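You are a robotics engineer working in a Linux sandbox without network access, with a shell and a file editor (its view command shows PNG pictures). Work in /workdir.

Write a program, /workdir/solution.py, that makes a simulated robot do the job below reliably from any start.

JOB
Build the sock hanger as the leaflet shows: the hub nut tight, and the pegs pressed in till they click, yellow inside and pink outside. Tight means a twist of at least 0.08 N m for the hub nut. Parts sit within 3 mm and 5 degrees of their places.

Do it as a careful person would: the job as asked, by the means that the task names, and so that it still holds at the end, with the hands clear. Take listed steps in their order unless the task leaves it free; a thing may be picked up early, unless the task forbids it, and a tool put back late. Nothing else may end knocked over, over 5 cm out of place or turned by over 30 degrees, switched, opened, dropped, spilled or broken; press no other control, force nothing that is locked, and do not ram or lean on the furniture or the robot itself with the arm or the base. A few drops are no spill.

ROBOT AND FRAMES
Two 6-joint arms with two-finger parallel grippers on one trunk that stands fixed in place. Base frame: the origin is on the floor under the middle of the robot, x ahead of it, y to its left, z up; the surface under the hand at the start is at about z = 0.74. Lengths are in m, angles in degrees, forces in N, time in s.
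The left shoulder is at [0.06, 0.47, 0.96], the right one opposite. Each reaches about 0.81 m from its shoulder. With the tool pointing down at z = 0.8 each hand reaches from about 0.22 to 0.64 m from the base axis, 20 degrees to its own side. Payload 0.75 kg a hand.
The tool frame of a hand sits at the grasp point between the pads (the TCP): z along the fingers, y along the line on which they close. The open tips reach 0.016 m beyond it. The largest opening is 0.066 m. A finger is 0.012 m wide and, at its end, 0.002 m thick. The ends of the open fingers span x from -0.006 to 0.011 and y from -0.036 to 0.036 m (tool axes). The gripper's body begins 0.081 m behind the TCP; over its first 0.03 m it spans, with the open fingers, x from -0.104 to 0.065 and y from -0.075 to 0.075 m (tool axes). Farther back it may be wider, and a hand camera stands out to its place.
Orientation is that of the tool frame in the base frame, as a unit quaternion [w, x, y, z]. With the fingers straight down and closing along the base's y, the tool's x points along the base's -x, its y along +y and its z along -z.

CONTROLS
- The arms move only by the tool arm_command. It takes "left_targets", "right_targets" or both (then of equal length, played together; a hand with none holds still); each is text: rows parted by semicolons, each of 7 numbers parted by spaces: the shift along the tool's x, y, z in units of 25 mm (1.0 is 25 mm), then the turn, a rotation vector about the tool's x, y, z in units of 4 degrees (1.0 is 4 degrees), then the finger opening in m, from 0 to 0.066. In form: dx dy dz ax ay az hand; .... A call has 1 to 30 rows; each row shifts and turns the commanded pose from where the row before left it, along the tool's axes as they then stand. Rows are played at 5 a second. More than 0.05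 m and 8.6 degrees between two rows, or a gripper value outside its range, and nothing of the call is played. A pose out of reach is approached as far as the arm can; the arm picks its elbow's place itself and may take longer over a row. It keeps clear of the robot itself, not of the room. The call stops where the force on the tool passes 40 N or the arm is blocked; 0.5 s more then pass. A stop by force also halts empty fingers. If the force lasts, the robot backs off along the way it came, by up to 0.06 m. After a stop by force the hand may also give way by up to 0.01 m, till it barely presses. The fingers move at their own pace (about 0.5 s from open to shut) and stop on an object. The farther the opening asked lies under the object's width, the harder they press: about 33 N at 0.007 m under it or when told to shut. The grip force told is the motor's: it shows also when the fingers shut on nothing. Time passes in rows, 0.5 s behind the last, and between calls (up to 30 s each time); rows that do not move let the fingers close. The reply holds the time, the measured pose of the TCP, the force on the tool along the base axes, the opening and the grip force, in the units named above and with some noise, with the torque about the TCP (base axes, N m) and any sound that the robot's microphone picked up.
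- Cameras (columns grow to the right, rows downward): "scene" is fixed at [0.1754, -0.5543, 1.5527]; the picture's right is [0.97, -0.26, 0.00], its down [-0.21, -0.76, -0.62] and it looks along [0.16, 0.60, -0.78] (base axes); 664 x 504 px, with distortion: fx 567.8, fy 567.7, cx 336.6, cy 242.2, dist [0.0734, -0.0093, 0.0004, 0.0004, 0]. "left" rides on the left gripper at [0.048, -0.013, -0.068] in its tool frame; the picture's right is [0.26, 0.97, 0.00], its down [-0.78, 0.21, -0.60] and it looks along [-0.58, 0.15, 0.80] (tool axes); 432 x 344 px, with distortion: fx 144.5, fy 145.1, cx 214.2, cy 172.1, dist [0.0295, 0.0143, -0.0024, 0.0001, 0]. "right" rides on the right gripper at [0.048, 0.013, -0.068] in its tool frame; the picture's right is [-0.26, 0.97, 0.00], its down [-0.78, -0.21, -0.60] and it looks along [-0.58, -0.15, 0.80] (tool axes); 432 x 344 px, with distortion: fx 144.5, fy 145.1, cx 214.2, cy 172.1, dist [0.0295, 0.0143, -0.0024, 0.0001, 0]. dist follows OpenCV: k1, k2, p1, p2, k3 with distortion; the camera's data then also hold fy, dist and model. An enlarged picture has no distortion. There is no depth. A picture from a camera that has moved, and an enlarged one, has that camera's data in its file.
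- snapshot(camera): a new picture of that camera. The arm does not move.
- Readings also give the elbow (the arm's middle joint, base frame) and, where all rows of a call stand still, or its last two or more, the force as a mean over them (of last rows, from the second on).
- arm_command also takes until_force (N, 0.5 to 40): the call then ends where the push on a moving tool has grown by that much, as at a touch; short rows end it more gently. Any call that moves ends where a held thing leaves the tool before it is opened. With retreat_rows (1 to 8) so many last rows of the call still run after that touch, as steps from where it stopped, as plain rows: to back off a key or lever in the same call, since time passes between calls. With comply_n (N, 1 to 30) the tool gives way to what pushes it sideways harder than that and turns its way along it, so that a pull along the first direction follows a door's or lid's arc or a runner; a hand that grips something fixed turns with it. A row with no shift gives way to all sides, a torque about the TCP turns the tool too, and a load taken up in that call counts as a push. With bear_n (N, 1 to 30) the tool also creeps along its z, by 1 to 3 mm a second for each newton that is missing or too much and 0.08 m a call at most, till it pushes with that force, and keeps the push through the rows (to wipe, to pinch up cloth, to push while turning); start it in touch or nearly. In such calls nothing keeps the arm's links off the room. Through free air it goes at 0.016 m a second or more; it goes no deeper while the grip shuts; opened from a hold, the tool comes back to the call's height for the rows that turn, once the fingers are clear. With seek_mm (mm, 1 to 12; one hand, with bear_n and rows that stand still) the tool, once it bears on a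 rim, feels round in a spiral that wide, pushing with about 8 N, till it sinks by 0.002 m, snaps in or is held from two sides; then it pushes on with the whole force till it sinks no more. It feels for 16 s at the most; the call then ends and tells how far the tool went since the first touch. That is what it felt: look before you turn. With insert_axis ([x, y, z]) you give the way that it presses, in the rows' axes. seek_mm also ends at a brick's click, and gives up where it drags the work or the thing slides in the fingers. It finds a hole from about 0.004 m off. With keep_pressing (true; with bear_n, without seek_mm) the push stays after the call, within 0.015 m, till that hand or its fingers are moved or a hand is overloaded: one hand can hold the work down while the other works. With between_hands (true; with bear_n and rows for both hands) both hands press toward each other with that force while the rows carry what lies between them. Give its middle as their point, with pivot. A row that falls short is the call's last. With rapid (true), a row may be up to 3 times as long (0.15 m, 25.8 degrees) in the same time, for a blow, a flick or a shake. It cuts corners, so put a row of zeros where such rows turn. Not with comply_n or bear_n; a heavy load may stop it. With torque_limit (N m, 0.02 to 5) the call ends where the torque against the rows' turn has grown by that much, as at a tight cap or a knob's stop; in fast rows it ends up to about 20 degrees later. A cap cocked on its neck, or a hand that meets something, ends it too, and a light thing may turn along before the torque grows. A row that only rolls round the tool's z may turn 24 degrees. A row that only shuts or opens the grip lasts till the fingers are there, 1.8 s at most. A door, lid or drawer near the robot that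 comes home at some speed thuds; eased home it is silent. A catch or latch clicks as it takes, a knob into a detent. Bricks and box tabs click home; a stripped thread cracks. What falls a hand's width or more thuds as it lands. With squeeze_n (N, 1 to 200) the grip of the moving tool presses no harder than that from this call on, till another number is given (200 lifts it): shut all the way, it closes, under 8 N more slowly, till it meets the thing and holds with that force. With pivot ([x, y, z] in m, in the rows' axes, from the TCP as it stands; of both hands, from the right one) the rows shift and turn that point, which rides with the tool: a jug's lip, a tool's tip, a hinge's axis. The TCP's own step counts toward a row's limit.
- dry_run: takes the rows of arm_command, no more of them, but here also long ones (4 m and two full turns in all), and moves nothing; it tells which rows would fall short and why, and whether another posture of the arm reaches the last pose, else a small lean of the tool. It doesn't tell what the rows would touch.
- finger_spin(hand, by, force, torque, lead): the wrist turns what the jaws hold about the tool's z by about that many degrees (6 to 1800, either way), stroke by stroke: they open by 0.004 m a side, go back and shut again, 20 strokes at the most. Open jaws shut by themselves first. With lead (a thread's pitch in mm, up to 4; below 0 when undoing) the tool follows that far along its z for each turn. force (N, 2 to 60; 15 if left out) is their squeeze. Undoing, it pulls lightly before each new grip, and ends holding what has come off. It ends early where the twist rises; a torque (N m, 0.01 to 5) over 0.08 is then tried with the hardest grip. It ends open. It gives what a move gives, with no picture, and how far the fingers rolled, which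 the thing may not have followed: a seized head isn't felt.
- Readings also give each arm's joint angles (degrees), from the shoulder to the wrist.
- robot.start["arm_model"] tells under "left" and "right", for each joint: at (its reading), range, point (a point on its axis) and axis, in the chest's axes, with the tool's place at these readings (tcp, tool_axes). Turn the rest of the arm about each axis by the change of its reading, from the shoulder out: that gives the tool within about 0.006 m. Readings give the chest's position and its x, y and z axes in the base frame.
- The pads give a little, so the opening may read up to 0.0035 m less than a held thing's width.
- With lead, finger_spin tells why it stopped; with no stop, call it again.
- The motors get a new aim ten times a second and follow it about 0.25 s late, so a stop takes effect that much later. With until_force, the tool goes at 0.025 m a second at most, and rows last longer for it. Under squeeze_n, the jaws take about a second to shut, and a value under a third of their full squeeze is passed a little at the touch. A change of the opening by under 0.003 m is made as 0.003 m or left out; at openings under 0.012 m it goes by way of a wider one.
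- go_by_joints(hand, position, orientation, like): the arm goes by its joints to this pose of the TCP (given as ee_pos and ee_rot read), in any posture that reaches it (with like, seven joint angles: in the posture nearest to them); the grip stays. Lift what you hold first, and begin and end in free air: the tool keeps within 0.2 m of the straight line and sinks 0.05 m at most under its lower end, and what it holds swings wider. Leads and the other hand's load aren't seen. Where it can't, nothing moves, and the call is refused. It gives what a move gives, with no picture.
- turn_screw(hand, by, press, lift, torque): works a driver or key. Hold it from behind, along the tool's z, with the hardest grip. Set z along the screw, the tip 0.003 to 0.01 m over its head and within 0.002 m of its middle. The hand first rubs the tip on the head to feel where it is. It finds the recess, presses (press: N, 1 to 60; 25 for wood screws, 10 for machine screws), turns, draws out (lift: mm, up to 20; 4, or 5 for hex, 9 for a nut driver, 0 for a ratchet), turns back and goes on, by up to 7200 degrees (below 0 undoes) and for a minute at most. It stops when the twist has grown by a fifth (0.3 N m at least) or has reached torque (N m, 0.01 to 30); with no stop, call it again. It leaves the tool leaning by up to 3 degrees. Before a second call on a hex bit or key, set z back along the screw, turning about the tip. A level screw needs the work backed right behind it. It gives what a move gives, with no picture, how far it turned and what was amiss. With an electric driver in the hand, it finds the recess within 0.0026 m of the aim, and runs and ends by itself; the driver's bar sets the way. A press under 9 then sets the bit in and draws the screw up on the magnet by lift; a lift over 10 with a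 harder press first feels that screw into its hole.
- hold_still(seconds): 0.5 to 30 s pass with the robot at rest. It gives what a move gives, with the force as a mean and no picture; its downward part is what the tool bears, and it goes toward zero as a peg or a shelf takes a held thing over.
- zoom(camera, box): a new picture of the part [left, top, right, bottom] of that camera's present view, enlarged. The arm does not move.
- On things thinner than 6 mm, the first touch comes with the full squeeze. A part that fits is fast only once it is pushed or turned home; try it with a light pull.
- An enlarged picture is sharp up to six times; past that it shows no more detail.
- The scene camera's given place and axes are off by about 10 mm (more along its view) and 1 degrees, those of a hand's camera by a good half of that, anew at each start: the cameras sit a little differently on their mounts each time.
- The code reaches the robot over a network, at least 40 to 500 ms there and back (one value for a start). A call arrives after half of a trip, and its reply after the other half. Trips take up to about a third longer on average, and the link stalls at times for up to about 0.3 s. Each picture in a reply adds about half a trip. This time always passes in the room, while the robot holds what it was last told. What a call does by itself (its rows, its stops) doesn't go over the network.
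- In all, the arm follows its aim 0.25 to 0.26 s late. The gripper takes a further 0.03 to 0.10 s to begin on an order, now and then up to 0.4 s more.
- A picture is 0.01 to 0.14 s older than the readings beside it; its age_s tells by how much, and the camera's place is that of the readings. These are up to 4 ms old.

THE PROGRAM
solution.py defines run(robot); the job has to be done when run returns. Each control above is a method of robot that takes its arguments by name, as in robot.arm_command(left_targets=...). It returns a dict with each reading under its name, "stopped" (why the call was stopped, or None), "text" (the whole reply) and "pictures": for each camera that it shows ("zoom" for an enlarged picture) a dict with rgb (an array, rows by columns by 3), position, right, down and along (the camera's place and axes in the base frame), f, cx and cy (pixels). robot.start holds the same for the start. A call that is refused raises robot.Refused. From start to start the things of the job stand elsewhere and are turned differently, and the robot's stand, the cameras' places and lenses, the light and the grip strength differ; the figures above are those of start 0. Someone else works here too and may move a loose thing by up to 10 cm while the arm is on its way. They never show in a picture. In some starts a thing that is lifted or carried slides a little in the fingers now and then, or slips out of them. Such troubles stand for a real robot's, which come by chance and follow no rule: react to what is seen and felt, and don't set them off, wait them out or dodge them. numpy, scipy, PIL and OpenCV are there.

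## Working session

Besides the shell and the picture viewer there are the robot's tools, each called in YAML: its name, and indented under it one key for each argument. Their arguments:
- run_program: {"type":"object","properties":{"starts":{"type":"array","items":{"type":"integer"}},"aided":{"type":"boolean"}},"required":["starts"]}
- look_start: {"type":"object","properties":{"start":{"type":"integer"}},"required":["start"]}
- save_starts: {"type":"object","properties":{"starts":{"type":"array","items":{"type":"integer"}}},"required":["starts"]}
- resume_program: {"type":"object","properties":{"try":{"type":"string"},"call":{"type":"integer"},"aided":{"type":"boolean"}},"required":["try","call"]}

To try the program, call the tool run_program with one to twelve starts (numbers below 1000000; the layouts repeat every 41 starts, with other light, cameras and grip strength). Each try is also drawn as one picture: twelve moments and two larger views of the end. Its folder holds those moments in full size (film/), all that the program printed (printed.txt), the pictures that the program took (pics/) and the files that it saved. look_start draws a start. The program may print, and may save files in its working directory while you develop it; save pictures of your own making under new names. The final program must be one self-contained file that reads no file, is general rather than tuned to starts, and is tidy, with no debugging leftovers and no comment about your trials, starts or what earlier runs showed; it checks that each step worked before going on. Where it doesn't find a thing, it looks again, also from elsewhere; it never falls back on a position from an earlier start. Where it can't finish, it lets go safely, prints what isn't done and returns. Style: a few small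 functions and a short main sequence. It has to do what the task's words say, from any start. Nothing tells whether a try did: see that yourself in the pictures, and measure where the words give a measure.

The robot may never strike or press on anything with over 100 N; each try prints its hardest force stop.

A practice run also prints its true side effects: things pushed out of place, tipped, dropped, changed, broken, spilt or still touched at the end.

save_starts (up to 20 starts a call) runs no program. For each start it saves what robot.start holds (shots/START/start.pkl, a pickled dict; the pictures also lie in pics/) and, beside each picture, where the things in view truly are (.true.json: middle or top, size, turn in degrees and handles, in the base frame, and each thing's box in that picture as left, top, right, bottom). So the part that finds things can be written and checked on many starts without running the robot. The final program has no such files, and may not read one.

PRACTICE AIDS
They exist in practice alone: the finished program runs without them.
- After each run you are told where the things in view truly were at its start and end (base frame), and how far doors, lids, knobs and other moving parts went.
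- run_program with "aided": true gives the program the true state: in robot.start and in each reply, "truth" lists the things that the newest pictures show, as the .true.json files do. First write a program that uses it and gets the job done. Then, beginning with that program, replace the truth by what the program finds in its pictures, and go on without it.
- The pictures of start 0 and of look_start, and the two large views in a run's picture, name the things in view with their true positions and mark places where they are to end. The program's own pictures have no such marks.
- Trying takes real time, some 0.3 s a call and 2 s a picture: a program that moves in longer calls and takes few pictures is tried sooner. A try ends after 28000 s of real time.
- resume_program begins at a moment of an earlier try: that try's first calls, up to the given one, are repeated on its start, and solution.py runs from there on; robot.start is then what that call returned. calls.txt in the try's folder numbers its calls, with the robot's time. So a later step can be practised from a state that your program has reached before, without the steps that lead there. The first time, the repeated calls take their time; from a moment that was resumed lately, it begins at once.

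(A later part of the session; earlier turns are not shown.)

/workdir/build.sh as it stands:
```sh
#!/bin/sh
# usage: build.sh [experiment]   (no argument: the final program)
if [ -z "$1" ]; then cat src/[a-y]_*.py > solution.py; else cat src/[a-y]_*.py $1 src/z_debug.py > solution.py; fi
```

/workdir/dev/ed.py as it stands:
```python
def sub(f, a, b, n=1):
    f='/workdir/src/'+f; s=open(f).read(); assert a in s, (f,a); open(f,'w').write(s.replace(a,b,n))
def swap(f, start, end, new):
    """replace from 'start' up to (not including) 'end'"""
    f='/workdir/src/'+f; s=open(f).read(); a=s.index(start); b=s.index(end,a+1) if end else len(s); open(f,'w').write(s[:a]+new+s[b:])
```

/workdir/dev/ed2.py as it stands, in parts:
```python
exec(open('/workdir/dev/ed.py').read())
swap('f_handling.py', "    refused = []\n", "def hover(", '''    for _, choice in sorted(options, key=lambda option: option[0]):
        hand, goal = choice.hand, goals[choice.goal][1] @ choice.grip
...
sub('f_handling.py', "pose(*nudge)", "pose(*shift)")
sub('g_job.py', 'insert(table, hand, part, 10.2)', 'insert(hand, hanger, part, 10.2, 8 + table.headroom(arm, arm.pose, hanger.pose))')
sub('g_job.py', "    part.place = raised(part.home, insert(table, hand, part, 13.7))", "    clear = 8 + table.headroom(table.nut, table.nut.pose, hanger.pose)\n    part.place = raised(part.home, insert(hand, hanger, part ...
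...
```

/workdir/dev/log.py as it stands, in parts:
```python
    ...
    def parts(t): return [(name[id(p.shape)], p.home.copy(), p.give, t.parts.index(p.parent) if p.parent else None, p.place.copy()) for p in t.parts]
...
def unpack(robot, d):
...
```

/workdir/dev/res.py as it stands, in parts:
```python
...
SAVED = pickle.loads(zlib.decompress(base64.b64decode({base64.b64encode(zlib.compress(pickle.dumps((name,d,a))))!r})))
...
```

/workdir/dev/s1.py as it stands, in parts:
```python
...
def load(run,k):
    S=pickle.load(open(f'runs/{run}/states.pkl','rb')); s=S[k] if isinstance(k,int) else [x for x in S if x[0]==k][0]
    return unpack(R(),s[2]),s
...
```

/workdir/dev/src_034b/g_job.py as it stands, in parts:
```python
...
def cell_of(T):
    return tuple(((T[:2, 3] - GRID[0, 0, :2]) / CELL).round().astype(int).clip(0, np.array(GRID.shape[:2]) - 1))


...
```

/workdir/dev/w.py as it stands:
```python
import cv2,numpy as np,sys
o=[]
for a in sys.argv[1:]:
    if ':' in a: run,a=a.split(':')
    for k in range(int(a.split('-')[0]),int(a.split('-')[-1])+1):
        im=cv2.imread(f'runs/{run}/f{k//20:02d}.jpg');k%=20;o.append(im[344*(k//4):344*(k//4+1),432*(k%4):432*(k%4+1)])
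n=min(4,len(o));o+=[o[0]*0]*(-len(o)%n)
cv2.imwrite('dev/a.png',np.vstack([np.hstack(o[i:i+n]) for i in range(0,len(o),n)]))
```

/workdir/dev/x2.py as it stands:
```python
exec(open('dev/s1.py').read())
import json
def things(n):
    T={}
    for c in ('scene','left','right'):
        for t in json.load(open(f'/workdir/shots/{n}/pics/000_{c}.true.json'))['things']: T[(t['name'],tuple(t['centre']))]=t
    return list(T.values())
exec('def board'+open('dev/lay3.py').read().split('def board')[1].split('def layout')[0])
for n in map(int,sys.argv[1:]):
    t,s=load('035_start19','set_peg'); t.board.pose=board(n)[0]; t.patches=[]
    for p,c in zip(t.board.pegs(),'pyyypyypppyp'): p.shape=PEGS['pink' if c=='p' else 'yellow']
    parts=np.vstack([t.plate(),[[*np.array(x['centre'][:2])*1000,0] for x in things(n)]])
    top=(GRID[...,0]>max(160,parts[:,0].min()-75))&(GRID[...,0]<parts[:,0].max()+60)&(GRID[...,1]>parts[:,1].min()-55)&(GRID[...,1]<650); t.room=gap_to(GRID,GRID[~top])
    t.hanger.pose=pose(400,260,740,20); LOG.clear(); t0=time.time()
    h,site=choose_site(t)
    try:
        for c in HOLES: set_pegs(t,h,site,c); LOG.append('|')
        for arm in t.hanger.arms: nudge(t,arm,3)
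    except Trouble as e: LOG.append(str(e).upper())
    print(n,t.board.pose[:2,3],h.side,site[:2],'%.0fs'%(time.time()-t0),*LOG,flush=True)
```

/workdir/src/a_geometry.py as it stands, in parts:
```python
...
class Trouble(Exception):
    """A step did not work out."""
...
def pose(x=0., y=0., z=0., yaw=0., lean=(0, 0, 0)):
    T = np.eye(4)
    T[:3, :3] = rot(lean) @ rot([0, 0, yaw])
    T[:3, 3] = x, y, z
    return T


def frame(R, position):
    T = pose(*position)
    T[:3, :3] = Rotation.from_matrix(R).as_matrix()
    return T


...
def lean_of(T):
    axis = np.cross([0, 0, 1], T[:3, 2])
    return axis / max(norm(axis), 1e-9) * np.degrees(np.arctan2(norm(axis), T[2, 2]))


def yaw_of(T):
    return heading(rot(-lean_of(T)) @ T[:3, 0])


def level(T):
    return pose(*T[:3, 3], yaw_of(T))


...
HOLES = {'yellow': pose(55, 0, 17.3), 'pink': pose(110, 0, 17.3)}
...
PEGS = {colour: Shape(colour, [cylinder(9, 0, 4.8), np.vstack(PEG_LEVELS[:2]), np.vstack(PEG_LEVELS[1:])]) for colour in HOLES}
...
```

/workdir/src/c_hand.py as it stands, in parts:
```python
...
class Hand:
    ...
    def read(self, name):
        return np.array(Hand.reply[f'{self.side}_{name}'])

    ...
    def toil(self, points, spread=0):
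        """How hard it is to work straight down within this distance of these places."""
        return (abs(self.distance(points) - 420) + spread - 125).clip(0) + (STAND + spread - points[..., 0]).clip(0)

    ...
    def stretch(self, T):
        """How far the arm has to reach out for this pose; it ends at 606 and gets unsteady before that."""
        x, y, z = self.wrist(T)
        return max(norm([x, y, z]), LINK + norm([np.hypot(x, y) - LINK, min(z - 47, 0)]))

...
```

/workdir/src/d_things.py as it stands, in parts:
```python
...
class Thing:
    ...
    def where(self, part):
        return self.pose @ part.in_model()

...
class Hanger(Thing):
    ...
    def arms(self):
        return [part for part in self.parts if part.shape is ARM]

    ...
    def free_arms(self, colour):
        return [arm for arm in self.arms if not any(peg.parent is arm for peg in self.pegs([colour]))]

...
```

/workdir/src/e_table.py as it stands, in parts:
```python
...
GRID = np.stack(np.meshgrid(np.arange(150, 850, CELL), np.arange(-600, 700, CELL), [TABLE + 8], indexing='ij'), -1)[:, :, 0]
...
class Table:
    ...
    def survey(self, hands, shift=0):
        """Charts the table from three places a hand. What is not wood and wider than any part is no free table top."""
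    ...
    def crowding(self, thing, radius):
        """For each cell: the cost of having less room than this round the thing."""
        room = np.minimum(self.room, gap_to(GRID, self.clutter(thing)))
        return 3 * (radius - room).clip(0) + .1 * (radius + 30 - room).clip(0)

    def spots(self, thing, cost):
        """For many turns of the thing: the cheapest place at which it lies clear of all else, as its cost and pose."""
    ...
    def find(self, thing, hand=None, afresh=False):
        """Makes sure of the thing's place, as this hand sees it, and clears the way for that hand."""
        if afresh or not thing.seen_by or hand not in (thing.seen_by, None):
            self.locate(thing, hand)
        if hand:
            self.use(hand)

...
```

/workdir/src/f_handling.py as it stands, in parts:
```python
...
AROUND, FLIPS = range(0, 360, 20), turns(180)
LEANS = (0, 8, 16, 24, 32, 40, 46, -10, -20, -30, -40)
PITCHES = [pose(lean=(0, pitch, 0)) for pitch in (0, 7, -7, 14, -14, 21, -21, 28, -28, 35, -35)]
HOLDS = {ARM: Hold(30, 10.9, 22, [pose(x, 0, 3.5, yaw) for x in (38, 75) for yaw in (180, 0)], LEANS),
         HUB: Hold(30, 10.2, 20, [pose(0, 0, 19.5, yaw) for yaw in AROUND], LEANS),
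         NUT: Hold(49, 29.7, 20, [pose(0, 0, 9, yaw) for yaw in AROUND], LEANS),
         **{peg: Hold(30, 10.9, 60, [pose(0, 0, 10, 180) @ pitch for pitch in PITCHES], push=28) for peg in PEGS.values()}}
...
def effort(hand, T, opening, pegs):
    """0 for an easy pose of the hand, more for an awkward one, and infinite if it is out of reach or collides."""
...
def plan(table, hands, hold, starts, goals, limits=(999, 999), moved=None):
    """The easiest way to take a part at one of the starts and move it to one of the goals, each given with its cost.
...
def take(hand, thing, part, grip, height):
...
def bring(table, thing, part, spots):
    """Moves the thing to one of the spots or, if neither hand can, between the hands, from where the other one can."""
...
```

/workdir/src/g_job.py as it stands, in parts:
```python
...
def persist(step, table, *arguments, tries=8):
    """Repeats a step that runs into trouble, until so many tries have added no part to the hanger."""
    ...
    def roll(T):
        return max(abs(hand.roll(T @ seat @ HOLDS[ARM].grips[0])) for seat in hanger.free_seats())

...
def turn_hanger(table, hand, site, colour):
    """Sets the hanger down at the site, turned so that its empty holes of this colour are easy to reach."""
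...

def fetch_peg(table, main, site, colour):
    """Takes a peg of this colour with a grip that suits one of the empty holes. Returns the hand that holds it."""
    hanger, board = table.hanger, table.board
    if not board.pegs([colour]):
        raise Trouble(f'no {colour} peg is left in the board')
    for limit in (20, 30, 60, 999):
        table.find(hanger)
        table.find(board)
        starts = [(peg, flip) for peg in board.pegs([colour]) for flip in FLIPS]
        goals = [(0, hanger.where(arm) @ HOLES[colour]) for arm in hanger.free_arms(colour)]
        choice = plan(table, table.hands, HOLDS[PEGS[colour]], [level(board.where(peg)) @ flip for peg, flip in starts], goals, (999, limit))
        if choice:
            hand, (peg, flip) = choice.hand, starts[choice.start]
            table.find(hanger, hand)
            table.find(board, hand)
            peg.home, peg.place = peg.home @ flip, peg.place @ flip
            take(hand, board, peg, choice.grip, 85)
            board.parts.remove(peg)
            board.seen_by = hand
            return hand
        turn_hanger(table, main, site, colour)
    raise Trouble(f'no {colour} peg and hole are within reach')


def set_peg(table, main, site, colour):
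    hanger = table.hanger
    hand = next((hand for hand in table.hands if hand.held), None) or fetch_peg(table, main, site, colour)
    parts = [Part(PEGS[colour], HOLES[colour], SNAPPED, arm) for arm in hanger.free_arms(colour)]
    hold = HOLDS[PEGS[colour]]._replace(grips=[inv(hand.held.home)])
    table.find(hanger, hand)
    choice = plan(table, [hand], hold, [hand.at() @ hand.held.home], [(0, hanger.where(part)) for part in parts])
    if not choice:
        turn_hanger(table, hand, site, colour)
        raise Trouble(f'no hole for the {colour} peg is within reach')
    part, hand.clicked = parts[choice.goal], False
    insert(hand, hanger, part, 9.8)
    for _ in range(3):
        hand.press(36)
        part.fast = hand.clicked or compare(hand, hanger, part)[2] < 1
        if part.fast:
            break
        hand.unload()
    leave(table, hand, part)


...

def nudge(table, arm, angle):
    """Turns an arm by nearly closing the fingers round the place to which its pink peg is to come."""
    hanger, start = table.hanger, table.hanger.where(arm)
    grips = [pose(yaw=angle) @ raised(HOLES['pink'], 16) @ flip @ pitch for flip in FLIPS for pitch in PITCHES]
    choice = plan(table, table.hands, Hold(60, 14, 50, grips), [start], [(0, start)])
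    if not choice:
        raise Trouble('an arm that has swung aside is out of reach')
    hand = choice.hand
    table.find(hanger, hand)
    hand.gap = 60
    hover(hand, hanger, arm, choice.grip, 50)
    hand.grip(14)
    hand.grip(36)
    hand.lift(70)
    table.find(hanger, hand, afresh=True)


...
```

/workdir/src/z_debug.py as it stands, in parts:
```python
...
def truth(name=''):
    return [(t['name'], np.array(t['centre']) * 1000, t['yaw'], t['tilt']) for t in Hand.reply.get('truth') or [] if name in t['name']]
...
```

```bash
cd /workdir; cat > dev/ed3.py <<'EOF'
exec(open('/workdir/dev/ed.py').read())
sub('f_handling.py', "28, -28, 35, -35)]", "28, -28, 35, -35, 42, -42)]")
swap('g_job.py', "def fetch_peg(", "def set_peg(", '''def fetch_peg(table, main, site, colour):
    """Takes a peg of this colour with a grip that suits one of the empty holes. Returns the hand that holds it."""
    hanger, board, hold = table.hanger, table.board, HOLDS[PEGS[colour]]
    if not board.pegs([colour]):
        raise Trouble(f'no {colour} peg is left in the board')
    for limit in (20, 40, 80, 999):
        table.find(hanger)
        table.find(board)
        pegs = [(peg, flip) for peg in board.pegs([colour]) for flip in FLIPS]
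        starts = [level(board.where(peg)) @ flip for peg, flip in pegs]
        goals = [(0, hanger.where(arm) @ HOLES[colour]) for arm in hanger.free_arms(colour)]
        choice = (plan(table, table.hands, hold._replace(grips=hold.grips[:7]), starts, goals, (20, 20))
                  or plan(table, [main], hold, starts, goals, (999, limit)))
        if choice:
            hand, (peg, flip) = choice.hand, pegs[choice.start]
            table.find(hanger, hand)
            table.find(board, hand)
            peg.home, peg.place = peg.home @ flip, peg.place @ flip
            take(hand, board, peg, choice.grip, 85)
            board.parts.remove(peg)
            board.seen_by = hand
            return hand
        turn_hanger(table, main, site, colour)
    raise Trouble(f'no {colour} peg and hole are within reach')


''')
sub('g_job.py', "def nudge(table", '''def place_hanger(table):
    """Brings the hanger to where the left hand reaches the ends of all its arms."""
    hanger = table.hanger
    cost = table.left.toil(GRID, 140) + table.crowding(hanger, 160)
    for _ in range(3):
        table.find(hanger)
        if cost[cell_of(hanger.pose)] > cost.min() + 30:
            bring(table, hanger, hanger.handle, table.spots(hanger, cost))


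def nudge(table''')
sub('g_job.py', "    table.find(hanger)\n    for pushes in", "    place_hanger(table)\n    table.find(hanger, table.left)\n    for pushes in")
EOF
python dev/ed3.py; python dev/x2.py 0 3 10 26 27 33; cat > dev/x1.py <<'EOF'
def run(robot):
    name, d, a = SAVED; table = unpack(robot, d)
    table.survey([table.left]); persist(seat_arm, table, tries=2); print(truth('arm'))
EOF
python dev/res.py 035_start0 310 dev/x1.py
```

```text
0 [ 345. -240.] right [355.  40.] 5s [left hub lean 0 to [355.  40.] h14] r0/549 r6/557 r41/567 [left hub lean 0 to [355.  40.] h14] r0/534 r0/512 [left hub lean 0 to [355.  40.] h14] r0/539 | r0/460 r13/538 [left hub lean 0 to [355.  40.] h14] r0/458 r0/558 r14/538 [left hub lean 0 to [355.  40.] h14] r0/550 | l20/558 l0/467 r0/460 r0/555 l13/489 l0/392
3 [ 301. -233.] right [355.  25.] 3s [left hub lean 0 to [355.  25.] h14] r0/525 r0/499 r0/566 [left hub lean 0 to [355.  25.] h14] r0/527 r0/565 r0/497 | r0/564 r0/444 r14/527 [left hub lean 0 to [355.  25.] h14] r0/448 r0/564 r13/525 | r20/545 r0/456 l0/470 l6/434 l27/555 r0/569
10 [ 532. -224.] right [415.  50.] 5s [left hub lean 0 to [415.  50.] h14] r6/550 r0/561 [left hub lean 0 to [415.  50.] h14] r6/540 r7/542 [left hub lean 0 to [415.  50.] h14] r7/530 [left hub lean 0 to [415.  50.] h14] r14/505 | r0/536 r0/502 [left hub lean 0 to [415.  50.] h14] r0/533 r0/506 [left hub lean 0 to [415.  50.] h14] r14/505 [left hub lean 0 to [415.  50.] h14] [left hub lean 0 to [415.  50.] h14] r35/486 | l0/555 l0/434 r0/548 AN ARM THAT HAS SWUNG ASIDE IS OUT OF REACH
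26 [384.   3.] left [425. 285.] 4s l0/484 l0/478 l0/424 l0/408 l14/383 l14/377 | l0/534 l0/528 l20/481 l28/468 l34/374 [left hub lean 0 to [425. 285.] h14] [left hub lean 0 to [425. 285.] h14] [left hub lean 0 to [425. 285.] h14] [left hub lean 0 to [425. 285.] h14] NO PINK PEG AND HOLE ARE WITHIN REACH
27 [ 489. -104.] right [340. 130.] 6s [left hub lean 0 to [340. 130.] h14] r14/553 r14/553 [left hub lean 0 to [340. 130.] h14] r6/563 r21/549 [left hub lean 0 to [340. 130.] h14] r14/548 r28/543 | r6/551 [left hub lean 0 to [340. 130.] h14] r6/558 r6/556 [left hub lean 0 to [340. 130.] h14] r13/566 [left hub lean 0 to [340. 130.] h14] [left hub lean 0 to [340. 130.] h14] r34/471 [left hub lean 0 to [340. 130.] h14] [left hub lean 0 to [340. 130.] h14] r42/548 | l7/487 l7/557 l0/327 l20/409 l0/430 l0/549
33 [ 322. -104.] right [355. 160.] 3s l0/484 l7/502 l21/454 l20/404 [left hub lean 0 to [355. 160.] h14] r20/542 [left hub lean 0 to [355. 160.] h14] r20/548 | r0/567 l14/517 [left hub lean 0 to [355. 160.] h14] r6/544 [left hub lean 0 to [355. 160.] h14] r7/547 [left hub lean 0 to [355. 160.] h14] r7/547 [left hub lean 0 to [355. 160.] h14] r7/547 | l0/539 l7/544 l14/356 l20/419 l0/360 l0/491
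035_start0 seat_arm 310
```

resume_program:
  try: "035_start0"
  call: 310
  aided: true

```text
start 0: the program ran to its end; ended at 653 s after 100 calls; force stops 0; side effects: none; picture: runs/038_start0/film.png
truly, at the start (base frame, m): hanger hub middle [0.399, -0.007, 0.755], turned -135.0 degrees; hanger arm middle [0.194, 0.218, 0.748], turned -106.0 degrees; hanger arm middle [0.273, 0.178, 0.748], turned -109.0 degrees; hanger arm middle [0.382, 0.314, 0.748], turned 51.0 degrees; hanger arm middle [0.5, 0.187, 0.748], turned 89.0 degrees; hanger arm middle [0.502, 0.341, 0.748], turned 91.0 degrees; hanger arm middle [0.386, 0.158, 0.748], turned -2.0 degrees; yellow hanger peg middle [0.373, -0.193, 0.783], turned 34.0 degrees; pink hanger peg middle [0.425, -0.269, 0.783], turned 34.0 degrees; yellow hanger peg middle [0.29, -0.249, 0.783], turned 34.0 degrees; pink hanger peg middle [0.342, -0.325, 0.783], turned 34.0 degrees; yellow hanger peg middle [0.316, -0.287, 0.783], turned 34.0 degrees; pink hanger peg middle [0.306, -0.183, 0.783], turned 34.0 degrees; yellow hanger peg middle [0.357, -0.259, 0.783], turned 34.0 degrees; pink hanger peg middle [0.383, -0.297, 0.783], turned 34.0 degrees; yellow hanger peg middle [0.264, -0.211, 0.783], turned 34.0 degrees
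truly, at the end (base frame, m): hanger hub middle [0.395, 0.05, 0.755], turned -138.0 degrees; hanger arm middle [0.443, 0.06, 0.748], turned -17.0 degrees; hanger arm middle [0.284, 0.11, 0.748], turned 163.0 degrees; hanger arm middle [0.382, 0.314, 0.748], turned 51.0 degrees; hanger arm middle [0.424, 0.143, 0.748], turned 43.0 degrees; hanger arm middle [0.502, 0.341, 0.748], turned 91.0 degrees; hanger arm middle [0.302, 0.03, 0.748], turned -137.0 degrees; yellow hanger peg middle [0.373, -0.193, 0.783], turned 34.0 degrees; pink hanger peg middle [0.425, -0.269, 0.783], turned 34.0 degrees; yellow hanger peg middle [0.29, -0.249, 0.783], turned 34.0 degrees; pink hanger peg middle [0.342, -0.325, 0.783], turned 34.0 degrees; yellow hanger peg middle [0.316, -0.287, 0.783], turned 34.0 degrees; pink hanger peg middle [0.306, -0.183, 0.783], turned 34.0 degrees; yellow hanger peg middle [0.357, -0.259, 0.783], turned 34.0 degrees; pink hanger peg middle [0.383, -0.297, 0.783], turned 34.0 degrees; yellow hanger peg middle [0.264, -0.211, 0.783], turned 34.0 degrees
[('hanger arm', array([443.,  60., 748.]), -17.0, 0), ('hanger arm', array([284., 110., 748.]), 163.0, 0), ('hanger arm', array([382., 314., 748.]), 51.0, 0), ('hanger arm', array([424., 143., 748.]), 43.0, 0), ('hanger arm', array([502., 341., 748.]), 91.0, 0), ('hanger arm', array([302.,  30., 748.]), -137.0, 0)]
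cpu 8 frames 24 pictures 23
```

```bash
cd /workdir; cat runs/038_start0/log.txt | cut -c1-250
```

```text
== seat_arm call 321 t515
 inspect hub f3 t524 [364.6  87.1] True q0.87 left [364.3  87.1 740.7] -50 [0.5 1.2 1.1]
 inspect arm f5 t544 [199.3 247.7] True q0.79 left [191.8 223.9 743.2] -109 
   plan None calls 0 cpu 0.0 [209.8 275.8] (25, 999)
   plan None calls 0 cpu 0.0 [209.8 275.8] (35, 60)
   plan None calls 0 cpu 0.0 [209.8 275.8] (35, 60)
  hover f7 t561 left arm q0.74 lean 20 stretch 349 off [-0.2  0.1 -1.2]
  drag f7 t580 arm [260.3 207.6 742.1]
 inspect arm f9 t586 [260.3 207.6] True q0.70 left [257.3 210.  740.8] -110 
  hover f11 t602 left arm q0.86 lean 0 stretch 356 off [ 0.6 -0.2 -1.8]
  take f11 t612 left arm [277.7 259.8 741.5] q0.86 gap 10.9 lean 0 [ 0.4 -0.7  2. ]
  compare f15 t620 [ 2.3 -4.4 63.7] q0.80 0.84 F1 [0.4 2.  0.2]
  compare f17 t626 [ 4.4  2.  23.7] q0.89 0.83 F2 [ 0.4  1.7 -0.2]
  compare f19 t631 [-0.6 -0.2  6.5] q0.87 0.86 F2 [ 0.4  1.5 -0.3]
  compare f21 t635 [-0.5 -0.3  0.2] q0.86 0.83 F7 [ 0.4  1.5 -0.2]
 inspect hub f24 t652 [365.2  89.6] True q0.86 left [363.8  86.4 740.3] -50 [0.6 1.1 1.5 0.5]
  leave f24 t652 q0.86 part 0.87 teal False [0.  0.  0.  0.  0.  0.5]
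[('hanger arm', array([443.,  60., 748.]), -17.0, 0), ('hanger arm', array([284., 110., 748.]), 163.0, 0), ('hanger arm', array([382., 314., 748.]), 51.0, 0), ('hanger arm', array([424., 143., 748.]), 43.0, 0), ('hanger arm', array([502., 341., 748.]
cpu 8 frames 24 pictures 23
```

```bash
cd /workdir; cat > dev/ed3.py <<'EOF'
exec(open('/workdir/dev/ed.py').read())
sub('g_job.py', "    for limit in (20, 40, 80, 999):\n", "    for limit in (0, 40, 80, 999):\n")
EOF
python dev/ed3.py; cat > dev/x3.py <<'EOF'
exec(open('dev/s1.py').read())
t,s=load('035_start26',-1); h=t.left; print(s[0],s[1],t.board.pose[:3,3],yaw_of(t.board.pose),lean_of(frame(h.tilt,[0,0,0])))
for peg in t.board.pegs():
    for f in FLIPS:
        print(t.board.where(peg)[:3,3],[(round(h.stretch(T)),round(h.roll(T)),round(min(999,effort(h,T,30,t.pegs())))) for T in [level(t.board.where(peg))@f@g for g in HOLDS[peg.shape].grips[5:]]])
EOF
python dev/x3.py; cat > dev/x1.py <<'EOF'
def run(robot):
    name, d, a = SAVED; table = unpack(robot, d)
    persist(start_nut, table, tries=3)
EOF
python dev/res.py 035_start10 524 dev/x1.py
```

```text
set_peg 2153 [392.   4. 737.] -2.8015343505409485 [-2. -3.  0.]
[388. -65. 755.] [(602, 56, 999), (687, 56, 999), (592, 56, 999), (703, 56, 999), (585, 56, 46), (719, 56, 999), (581, 56, 35), (735, 56, 999)]
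[388. -65. 755.] [(682, -124, 999), (599, -124, 999), (698, -124, 999), (590, -124, 61), (714, -124, 999), (584, -124, 43), (730, -124, 999), (580, -124, 35)]
[438. -67. 755.] [(626, 52, 999), (720, 52, 999), (615, 52, 999), (737, 52, 999), (606, 52, 999), (754, 52, 999), (599, 52, 999), (771, 52, 999)]
[438. -67. 755.] [(715, -128, 999), (623, -128, 999), (732, -128, 999), (612, -128, 999), (749, -128, 999), (604, -128, 999), (766, -128, 999), (598, -128, 999)]
035_start10 start_nut 524
```

resume_program:
  try: "035_start10"
  call: 524
  aided: true

```text
start 10: the program crashed; ended at 783 s after 73 calls; force stops 0; side effects: none; picture: runs/039_start10/film.png
truly, at the start (base frame, m): hanger hub middle [0.41, 0.077, 0.755], turned 52.0 degrees; hanger arm middle [0.331, 0.405, 0.748], turned -80.0 degrees; hanger arm middle [0.399, 0.376, 0.748], turned -85.0 degrees; hanger arm middle [0.47, 0.434, 0.748], turned -80.0 degrees; hanger arm middle [0.616, 0.15, 0.748], turned 2.0 degrees; hanger arm middle [0.531, 0.277, 0.748], turned 108.0 degrees; hanger arm middle [0.584, 0.438, 0.748], turned 18.0 degrees; yellow hanger peg middle [0.586, -0.231, 0.783], turned -32.0 degrees; pink hanger peg middle [0.537, -0.309, 0.783], turned -32.0 degrees; yellow hanger peg middle [0.502, -0.178, 0.783], turned -32.0 degrees; pink hanger peg middle [0.453, -0.256, 0.783], turned -32.0 degrees; yellow hanger peg middle [0.477, -0.217, 0.783], turned -32.0 degrees; pink hanger peg middle [0.568, -0.165, 0.783], turned -32.0 degrees; yellow hanger peg middle [0.519, -0.243, 0.783], turned -32.0 degrees; pink hanger peg middle [0.495, -0.282, 0.783], turned -32.0 degrees; yellow hanger peg middle [0.526, -0.139, 0.783], turned -32.0 degrees
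truly, at the end (base frame, m): hanger hub middle [0.398, 0.194, 0.755], turned 53.0 degrees; hanger arm middle [0.385, 0.099, 0.748], turned -128.0 degrees; hanger arm middle [0.487, 0.23, 0.748], turned 51.0 degrees; hanger arm middle [0.353, 0.175, 0.748], turned 173.0 degrees; hanger arm middle [0.518, 0.154, 0.748], turned -8.0 degrees; hanger arm middle [0.467, 0.087, 0.748], turned -69.0 degrees; hanger arm middle [0.403, 0.241, 0.748], turned 113.0 degrees; yellow hanger peg middle [0.586, -0.231, 0.783], turned -32.0 degrees; pink hanger peg middle [0.537, -0.309, 0.783], turned -32.0 degrees; yellow hanger peg middle [0.502, -0.178, 0.783], turned -32.0 degrees; pink hanger peg middle [0.453, -0.256, 0.783], turned -32.0 degrees; yellow hanger peg middle [0.477, -0.217, 0.783], turned -32.0 degrees; pink hanger peg middle [0.568, -0.165, 0.783], turned -32.0 degrees; yellow hanger peg middle [0.519, -0.243, 0.783], turned -32.0 degrees; pink hanger peg middle [0.495, -0.282, 0.783], turned -32.0 degrees; yellow hanger peg middle [0.526, -0.139, 0.783], turned -32.0 degrees
the nut is out of reach; trying again
the nut is out of reach; trying again
cpu 12 frames 23 pictures 20

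Traceback (most recent call last):
  File "solution.py", line 1568, in run
    try: _run(robot)
         ~~~~^^^^^^^
  File "solution.py", line 1503, in run
    persist(start_nut, table, tries=3)
    ~~~~~~~^^^^^^^^^^^^^^^^^^^^^^^^^^^
  File "solution.py", line 1129, in persist
    return step(table, *arguments)
  File "solution.py", line 1459, in g
    return f(table, *a)
  File "solution.py", line 1252, in start_nut
    fetch(table, table.nut, grips, [(0, hanger.pose @ pose(0, 0, NUT_HOME, yaw)) for yaw in AROUND])
    ~~~~~^^^^^^^^^^^^^^^^^^^^^^^^^^^^^^^^^^^^^^^^^^^^^^^^^^^^^^^^^^^^^^^^^^^^^^^^^^^^^^^^^^^^^^^^^^^
  File "solution.py", line 1196, in fetch
    bring(table, thing, part, [spot for spot in table.spots(thing, cost) if abs(hand.roll(spot[1])) > 40])
    ~~~~~^^^^^^^^^^^^^^^^^^^^^^^^^^^^^^^^^^^^^^^^^^^^^^^^^^^^^^^^^^^^^^^^^^^^^^^^^^^^^^^^^^^^^^^^^^^^^^^^^
  File "solution.py", line 1071, in bring
    drag(table, free, thing, part)
    ~~~~^^^^^^^^^^^^^^^^^^^^^^^^^^
  File "solution.py", line 1437, in g
    r = f(*a, **k)
  File "solution.py", line 1045, in drag
    raise Trouble(f'the {thing.name} is out of reach')
<run_path>.Trouble: the nut is out of reach
```

```bash
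cd /workdir; cat runs/039_start10/log.txt | cut -c1-250; grep "==" runs/035_start19/log.txt | head -24 | tail -8; python dev/res.py 035_start19 1268
```

```text
== start_nut call 526 t675
 inspect hub f3 t680 [438.1 164.8] True q0.77 left [438.2 165.  738.2] 142 [-0.5 -1.5 -2.  -0.4  0.3  0.6]
 inspect nut f5 t690 [610.9 -25.1] True q0.55 right [610.6 -24.3 738.7] 1 
   plan None calls 0 cpu 0.0 [610.6 -24.3] (25, 999)
   plan None calls 0 cpu 0.1 [610.6 -24.3] (35, 60)
   plan None calls 0 cpu 0.1 [610.6 -24.3] (35, 60)
   plan None calls 0 cpu 0.3 [610.6 -24.3]
the nut is out of reach; trying again
== start_nut call 537 t690
 inspect hub f8 t703 [438.2 165. ] True q0.77 left [437.6 164.3 738.6] 142 [-0.5 -1.4 -1.9 -0.4  0.2  0.5]
 inspect nut f10 t713 [610.6 -24.3] True q0.55 right [610.5 -24.5 739. ] 2 
   plan None calls 0 cpu 0.0 [610.5 -24.5] (25, 999)
   plan None calls 0 cpu 0.1 [610.5 -24.5] (35, 60)
   plan None calls 0 cpu 0.1 [610.5 -24.5] (35, 60)
   plan None calls 0 cpu 0.3 [610.5 -24.5]
the nut is out of reach; trying again
== start_nut call 549 t713
 inspect hub f13 t725 [437.6 164.3] True q0.78 left [438.1 164.7 738.5] 142 [-0.6 -1.5 -2.  -0.4  0.2  0.5]
 inspect nut f15 t735 [610.5 -24.5] True q0.58 right [610.3 -24.4 739. ] 0 
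   plan None calls 0 cpu 0.0 [610.3 -24.4] (25, 999)
   plan None calls 0 cpu 0.1 [610.3 -24.4] (35, 60)
   plan None calls 0 cpu 0.0 [610.3 -24.4] (35, 60)
 inspect nut f17 t746 [610.3 -24.4] True q0.62 left [609.2 -37.5 738.5] -1 
  hover f19 t757 left nut q0.55 lean 46 stretch 596 off [-2.  -0.   1.2]
  drag f19 t774 nut [554.4 -80.1 736.8]
 inspect nut f23 t782 [554.4 -80.1] True q0.64 left [608.9 -38.9 737.9] -1 
   plan None calls 0 cpu 0.0 [608.9 -38.9] (25, 999)
   plan None calls 0 cpu 0.1 [608.9 -38.9] (35, 60)
   plan None calls 0 cpu 0.0 [608.9 -38.9] (35, 60)
   plan None calls 0 cpu 0.3 [608.9 -38.9]
cpu 12 frames 23 pictures 20
== set_peg call 1165 t1804
== set_peg call 1220 t1889
== set_peg call 1268 t1962
== set_peg call 1347 t2095
== set_peg call 1347 t2095
== align_arms call 1408 t2190
== align_arms call 1987 t3374
== align_arms call 2600 t4523
035_start19 set_peg 1268
```

resume_program:
  try: "035_start19"
  call: 1268
  aided: true

```text
start 19: the program ran to its end; ended at 2112 s after 91 calls; force stops 0; side effects: none; picture: runs/040_start19/film.png
truly, at the start (base frame, m): hanger hub middle [0.525, -0.047, 0.755], turned 36.0 degrees; hanger arm middle [0.348, 0.027, 0.748], turned 174.0 degrees; hanger arm middle [0.51, 0.246, 0.748], turned 21.0 degrees; hanger arm middle [0.431, 0.366, 0.748], turned 163.0 degrees; hanger arm middle [0.602, 0.36, 0.748], turned -95.0 degrees; hanger arm middle [0.344, 0.155, 0.748], turned 17.0 degrees; hanger arm middle [0.488, 0.134, 0.748], turned -1.0 degrees; yellow hanger peg middle [0.411, -0.293, 0.783], turned -21.0 degrees; pink hanger peg middle [0.377, -0.379, 0.783], turned -21.0 degrees; yellow hanger peg middle [0.317, -0.257, 0.783], turned -21.0 degrees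; pink hanger peg middle [0.284, -0.343, 0.783], turned -21.0 degrees; yellow hanger peg middle [0.301, -0.3, 0.783], turned -21.0 degrees; pink hanger peg middle [0.38, -0.232, 0.783], turned -21.0 degrees; yellow hanger peg middle [0.347, -0.318, 0.783], turned -21.0 degrees; pink hanger peg middle [0.331, -0.361, 0.783], turned -21.0 degrees; yellow hanger peg middle [0.334, -0.214, 0.783], turned -21.0 degrees
truly, at the end (base frame, m): hanger hub middle [0.404, -0.012, 0.755], turned -97.0 degrees; hanger arm middle [0.434, 0.025, 0.748], turned 21.0 degrees; hanger arm middle [0.286, -0.049, 0.748], turned -145.0 degrees; hanger arm middle [0.358, -0.09, 0.748], turned -86.0 degrees; hanger arm middle [0.425, -0.053, 0.748], turned -33.0 degrees; hanger arm middle [0.373, 0.075, 0.748], turned 76.0 degrees; hanger arm middle [0.287, 0.038, 0.748], turned 150.0 degrees; yellow hanger peg middle [0.425, -0.053, 0.783], turned -33.0 degrees; pink hanger peg middle [0.386, 0.128, 0.783], turned 75.0 degrees; yellow hanger peg middle [0.373, 0.075, 0.783], turned 75.0 degrees; pink hanger peg middle [0.239, 0.066, 0.783], turned 151.0 degrees; yellow hanger peg middle [0.434, 0.025, 0.783], turned 20.0 degrees; pink hanger peg middle [0.399, -0.225, 0.783], turned -22.0 degrees; yellow hanger peg middle [0.287, 0.038, 0.783], turned 150.0 degrees; pink hanger peg middle [0.485, 0.045, 0.783], turned 20.0 degrees; yellow hanger peg middle [0.358, -0.09, 0.783], turned -86.0 degrees
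no pink peg is left in the board; trying again
no pink peg is left in the board; trying again
no pink peg is left in the board; trying again
no pink peg is left in the board; trying again
no pink peg is left in the board; trying again
no pink peg is left in the board; trying again
no pink peg is left in the board; trying again
Not finished: no pink peg is left in the board.
cpu 25 frames 24 pictures 17
```

```bash
cd /workdir; cat runs/040_start19/log.txt | cut -c1-250
```

```text
== start_nut call 1270 t1962
  choose_site f0 t1962 right [355. -15. 748.]
== set_peg call 1270 t1962
 inspect hub f3 t1971 [356.2 -34.9] True q0.86 right [356.5 -34.7 740.1] 119 [13.2 11.7 -7.8  7.4 -4.3  1.6]
 inspect peg board f5 t1978 [ 371.5 -292.8] True q0.87 right [ 371.6 -294.9  739.5] -26 
   plan None calls 0 cpu 0.0 [ 446.8 -254.7] (20, 20)
   plan None calls 0 cpu 0.0 [ 446.8 -254.7] (999, 0)
  hover f7 t1996 right hub q0.75 lean 0 stretch 536 off [-0.2 -0.6  0.3]
  take f7 t2006 right hub [353.9 -34.6 755.7] q0.75 gap 29.9 lean 0 [-0.1 -0.4  0.5]
  put f7 t2018 [355.  -15.  755.7] -103 height 48
 inspect hub f10 t2030 [355. -15.] True q0.87 right [360.1 -11.  739.9] -9 [12.4 11.7 -7.3  7.2 -3.5  1.9]
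  hover f12 t2047 right peg board q0.75 lean 0 stretch 452 off [-1.2 -0.5  0.6]
  take f12 t2056 right peg board [ 442.8 -249.2  756. ] q0.75 gap 10.8 lean 0 [-1.2 -0.6 -0.6]
  compare f15 t2064 [ 0.2  2.8 68.8] q0.88 0.91 F1 [-1.4  0.5 -1.1]
  compare f17 t2069 [-1.9 -1.2 20.1] q0.86 0.79 F2 [-1.1 -0.3 -1. ]
  compare f19 t2074 [-0.4 -0.4  8.2] q0.86 0.89 F3 [-1.6  0.8 -0.2]
  compare f21 t2078 [-0.3 -0.3  6. ] q0.86 0.93 F8 [-1.7  0.9 -0.3]
   >> 2084.0 ['heard: snap']
 inspect hub f24 t2107 [368.7  -8.4] True q0.86 right [360.2 -12.8 740.4] -10 [12.2 11.2 -6.6  6.8 -1.7  4. ]
  leave f24 t2107 q0.86 part 0.86 pink True [ 0.  -0.   0.  -0.   0.1  0.2]
== set_peg call 1358 t2107
no pink peg is left in the board; trying again
== set_peg call 1358 t2107
no pink peg is left in the board; trying again
== set_peg call 1358 t2107
no pink peg is left in the board; trying again
== set_peg call 1358 t2107
no pink peg is left in the board; trying again
== set_peg call 1358 t2107
no pink peg is left in the board; trying again
== set_peg call 1358 t2107
no pink peg is left in the board; trying again
== set_peg call 1358 t2107
no pink peg is left in the board; trying again
== set_peg call 1358 t2107
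Not finished: no pink peg is left in the board.
cpu 25 frames 24 pictures 17
```

```bash
cd /workdir; python dev/w.py 039_start10:15-22; ls runs/039_start10/film
```

```text
00_0s.png
01_36s.png
02_62s.png
03_102s.png
04_131s.png
05_189s.png
06_240s.png
07_334s.png
08_415s.png
09_572s.png
10_671s.png
11_783s.png
```

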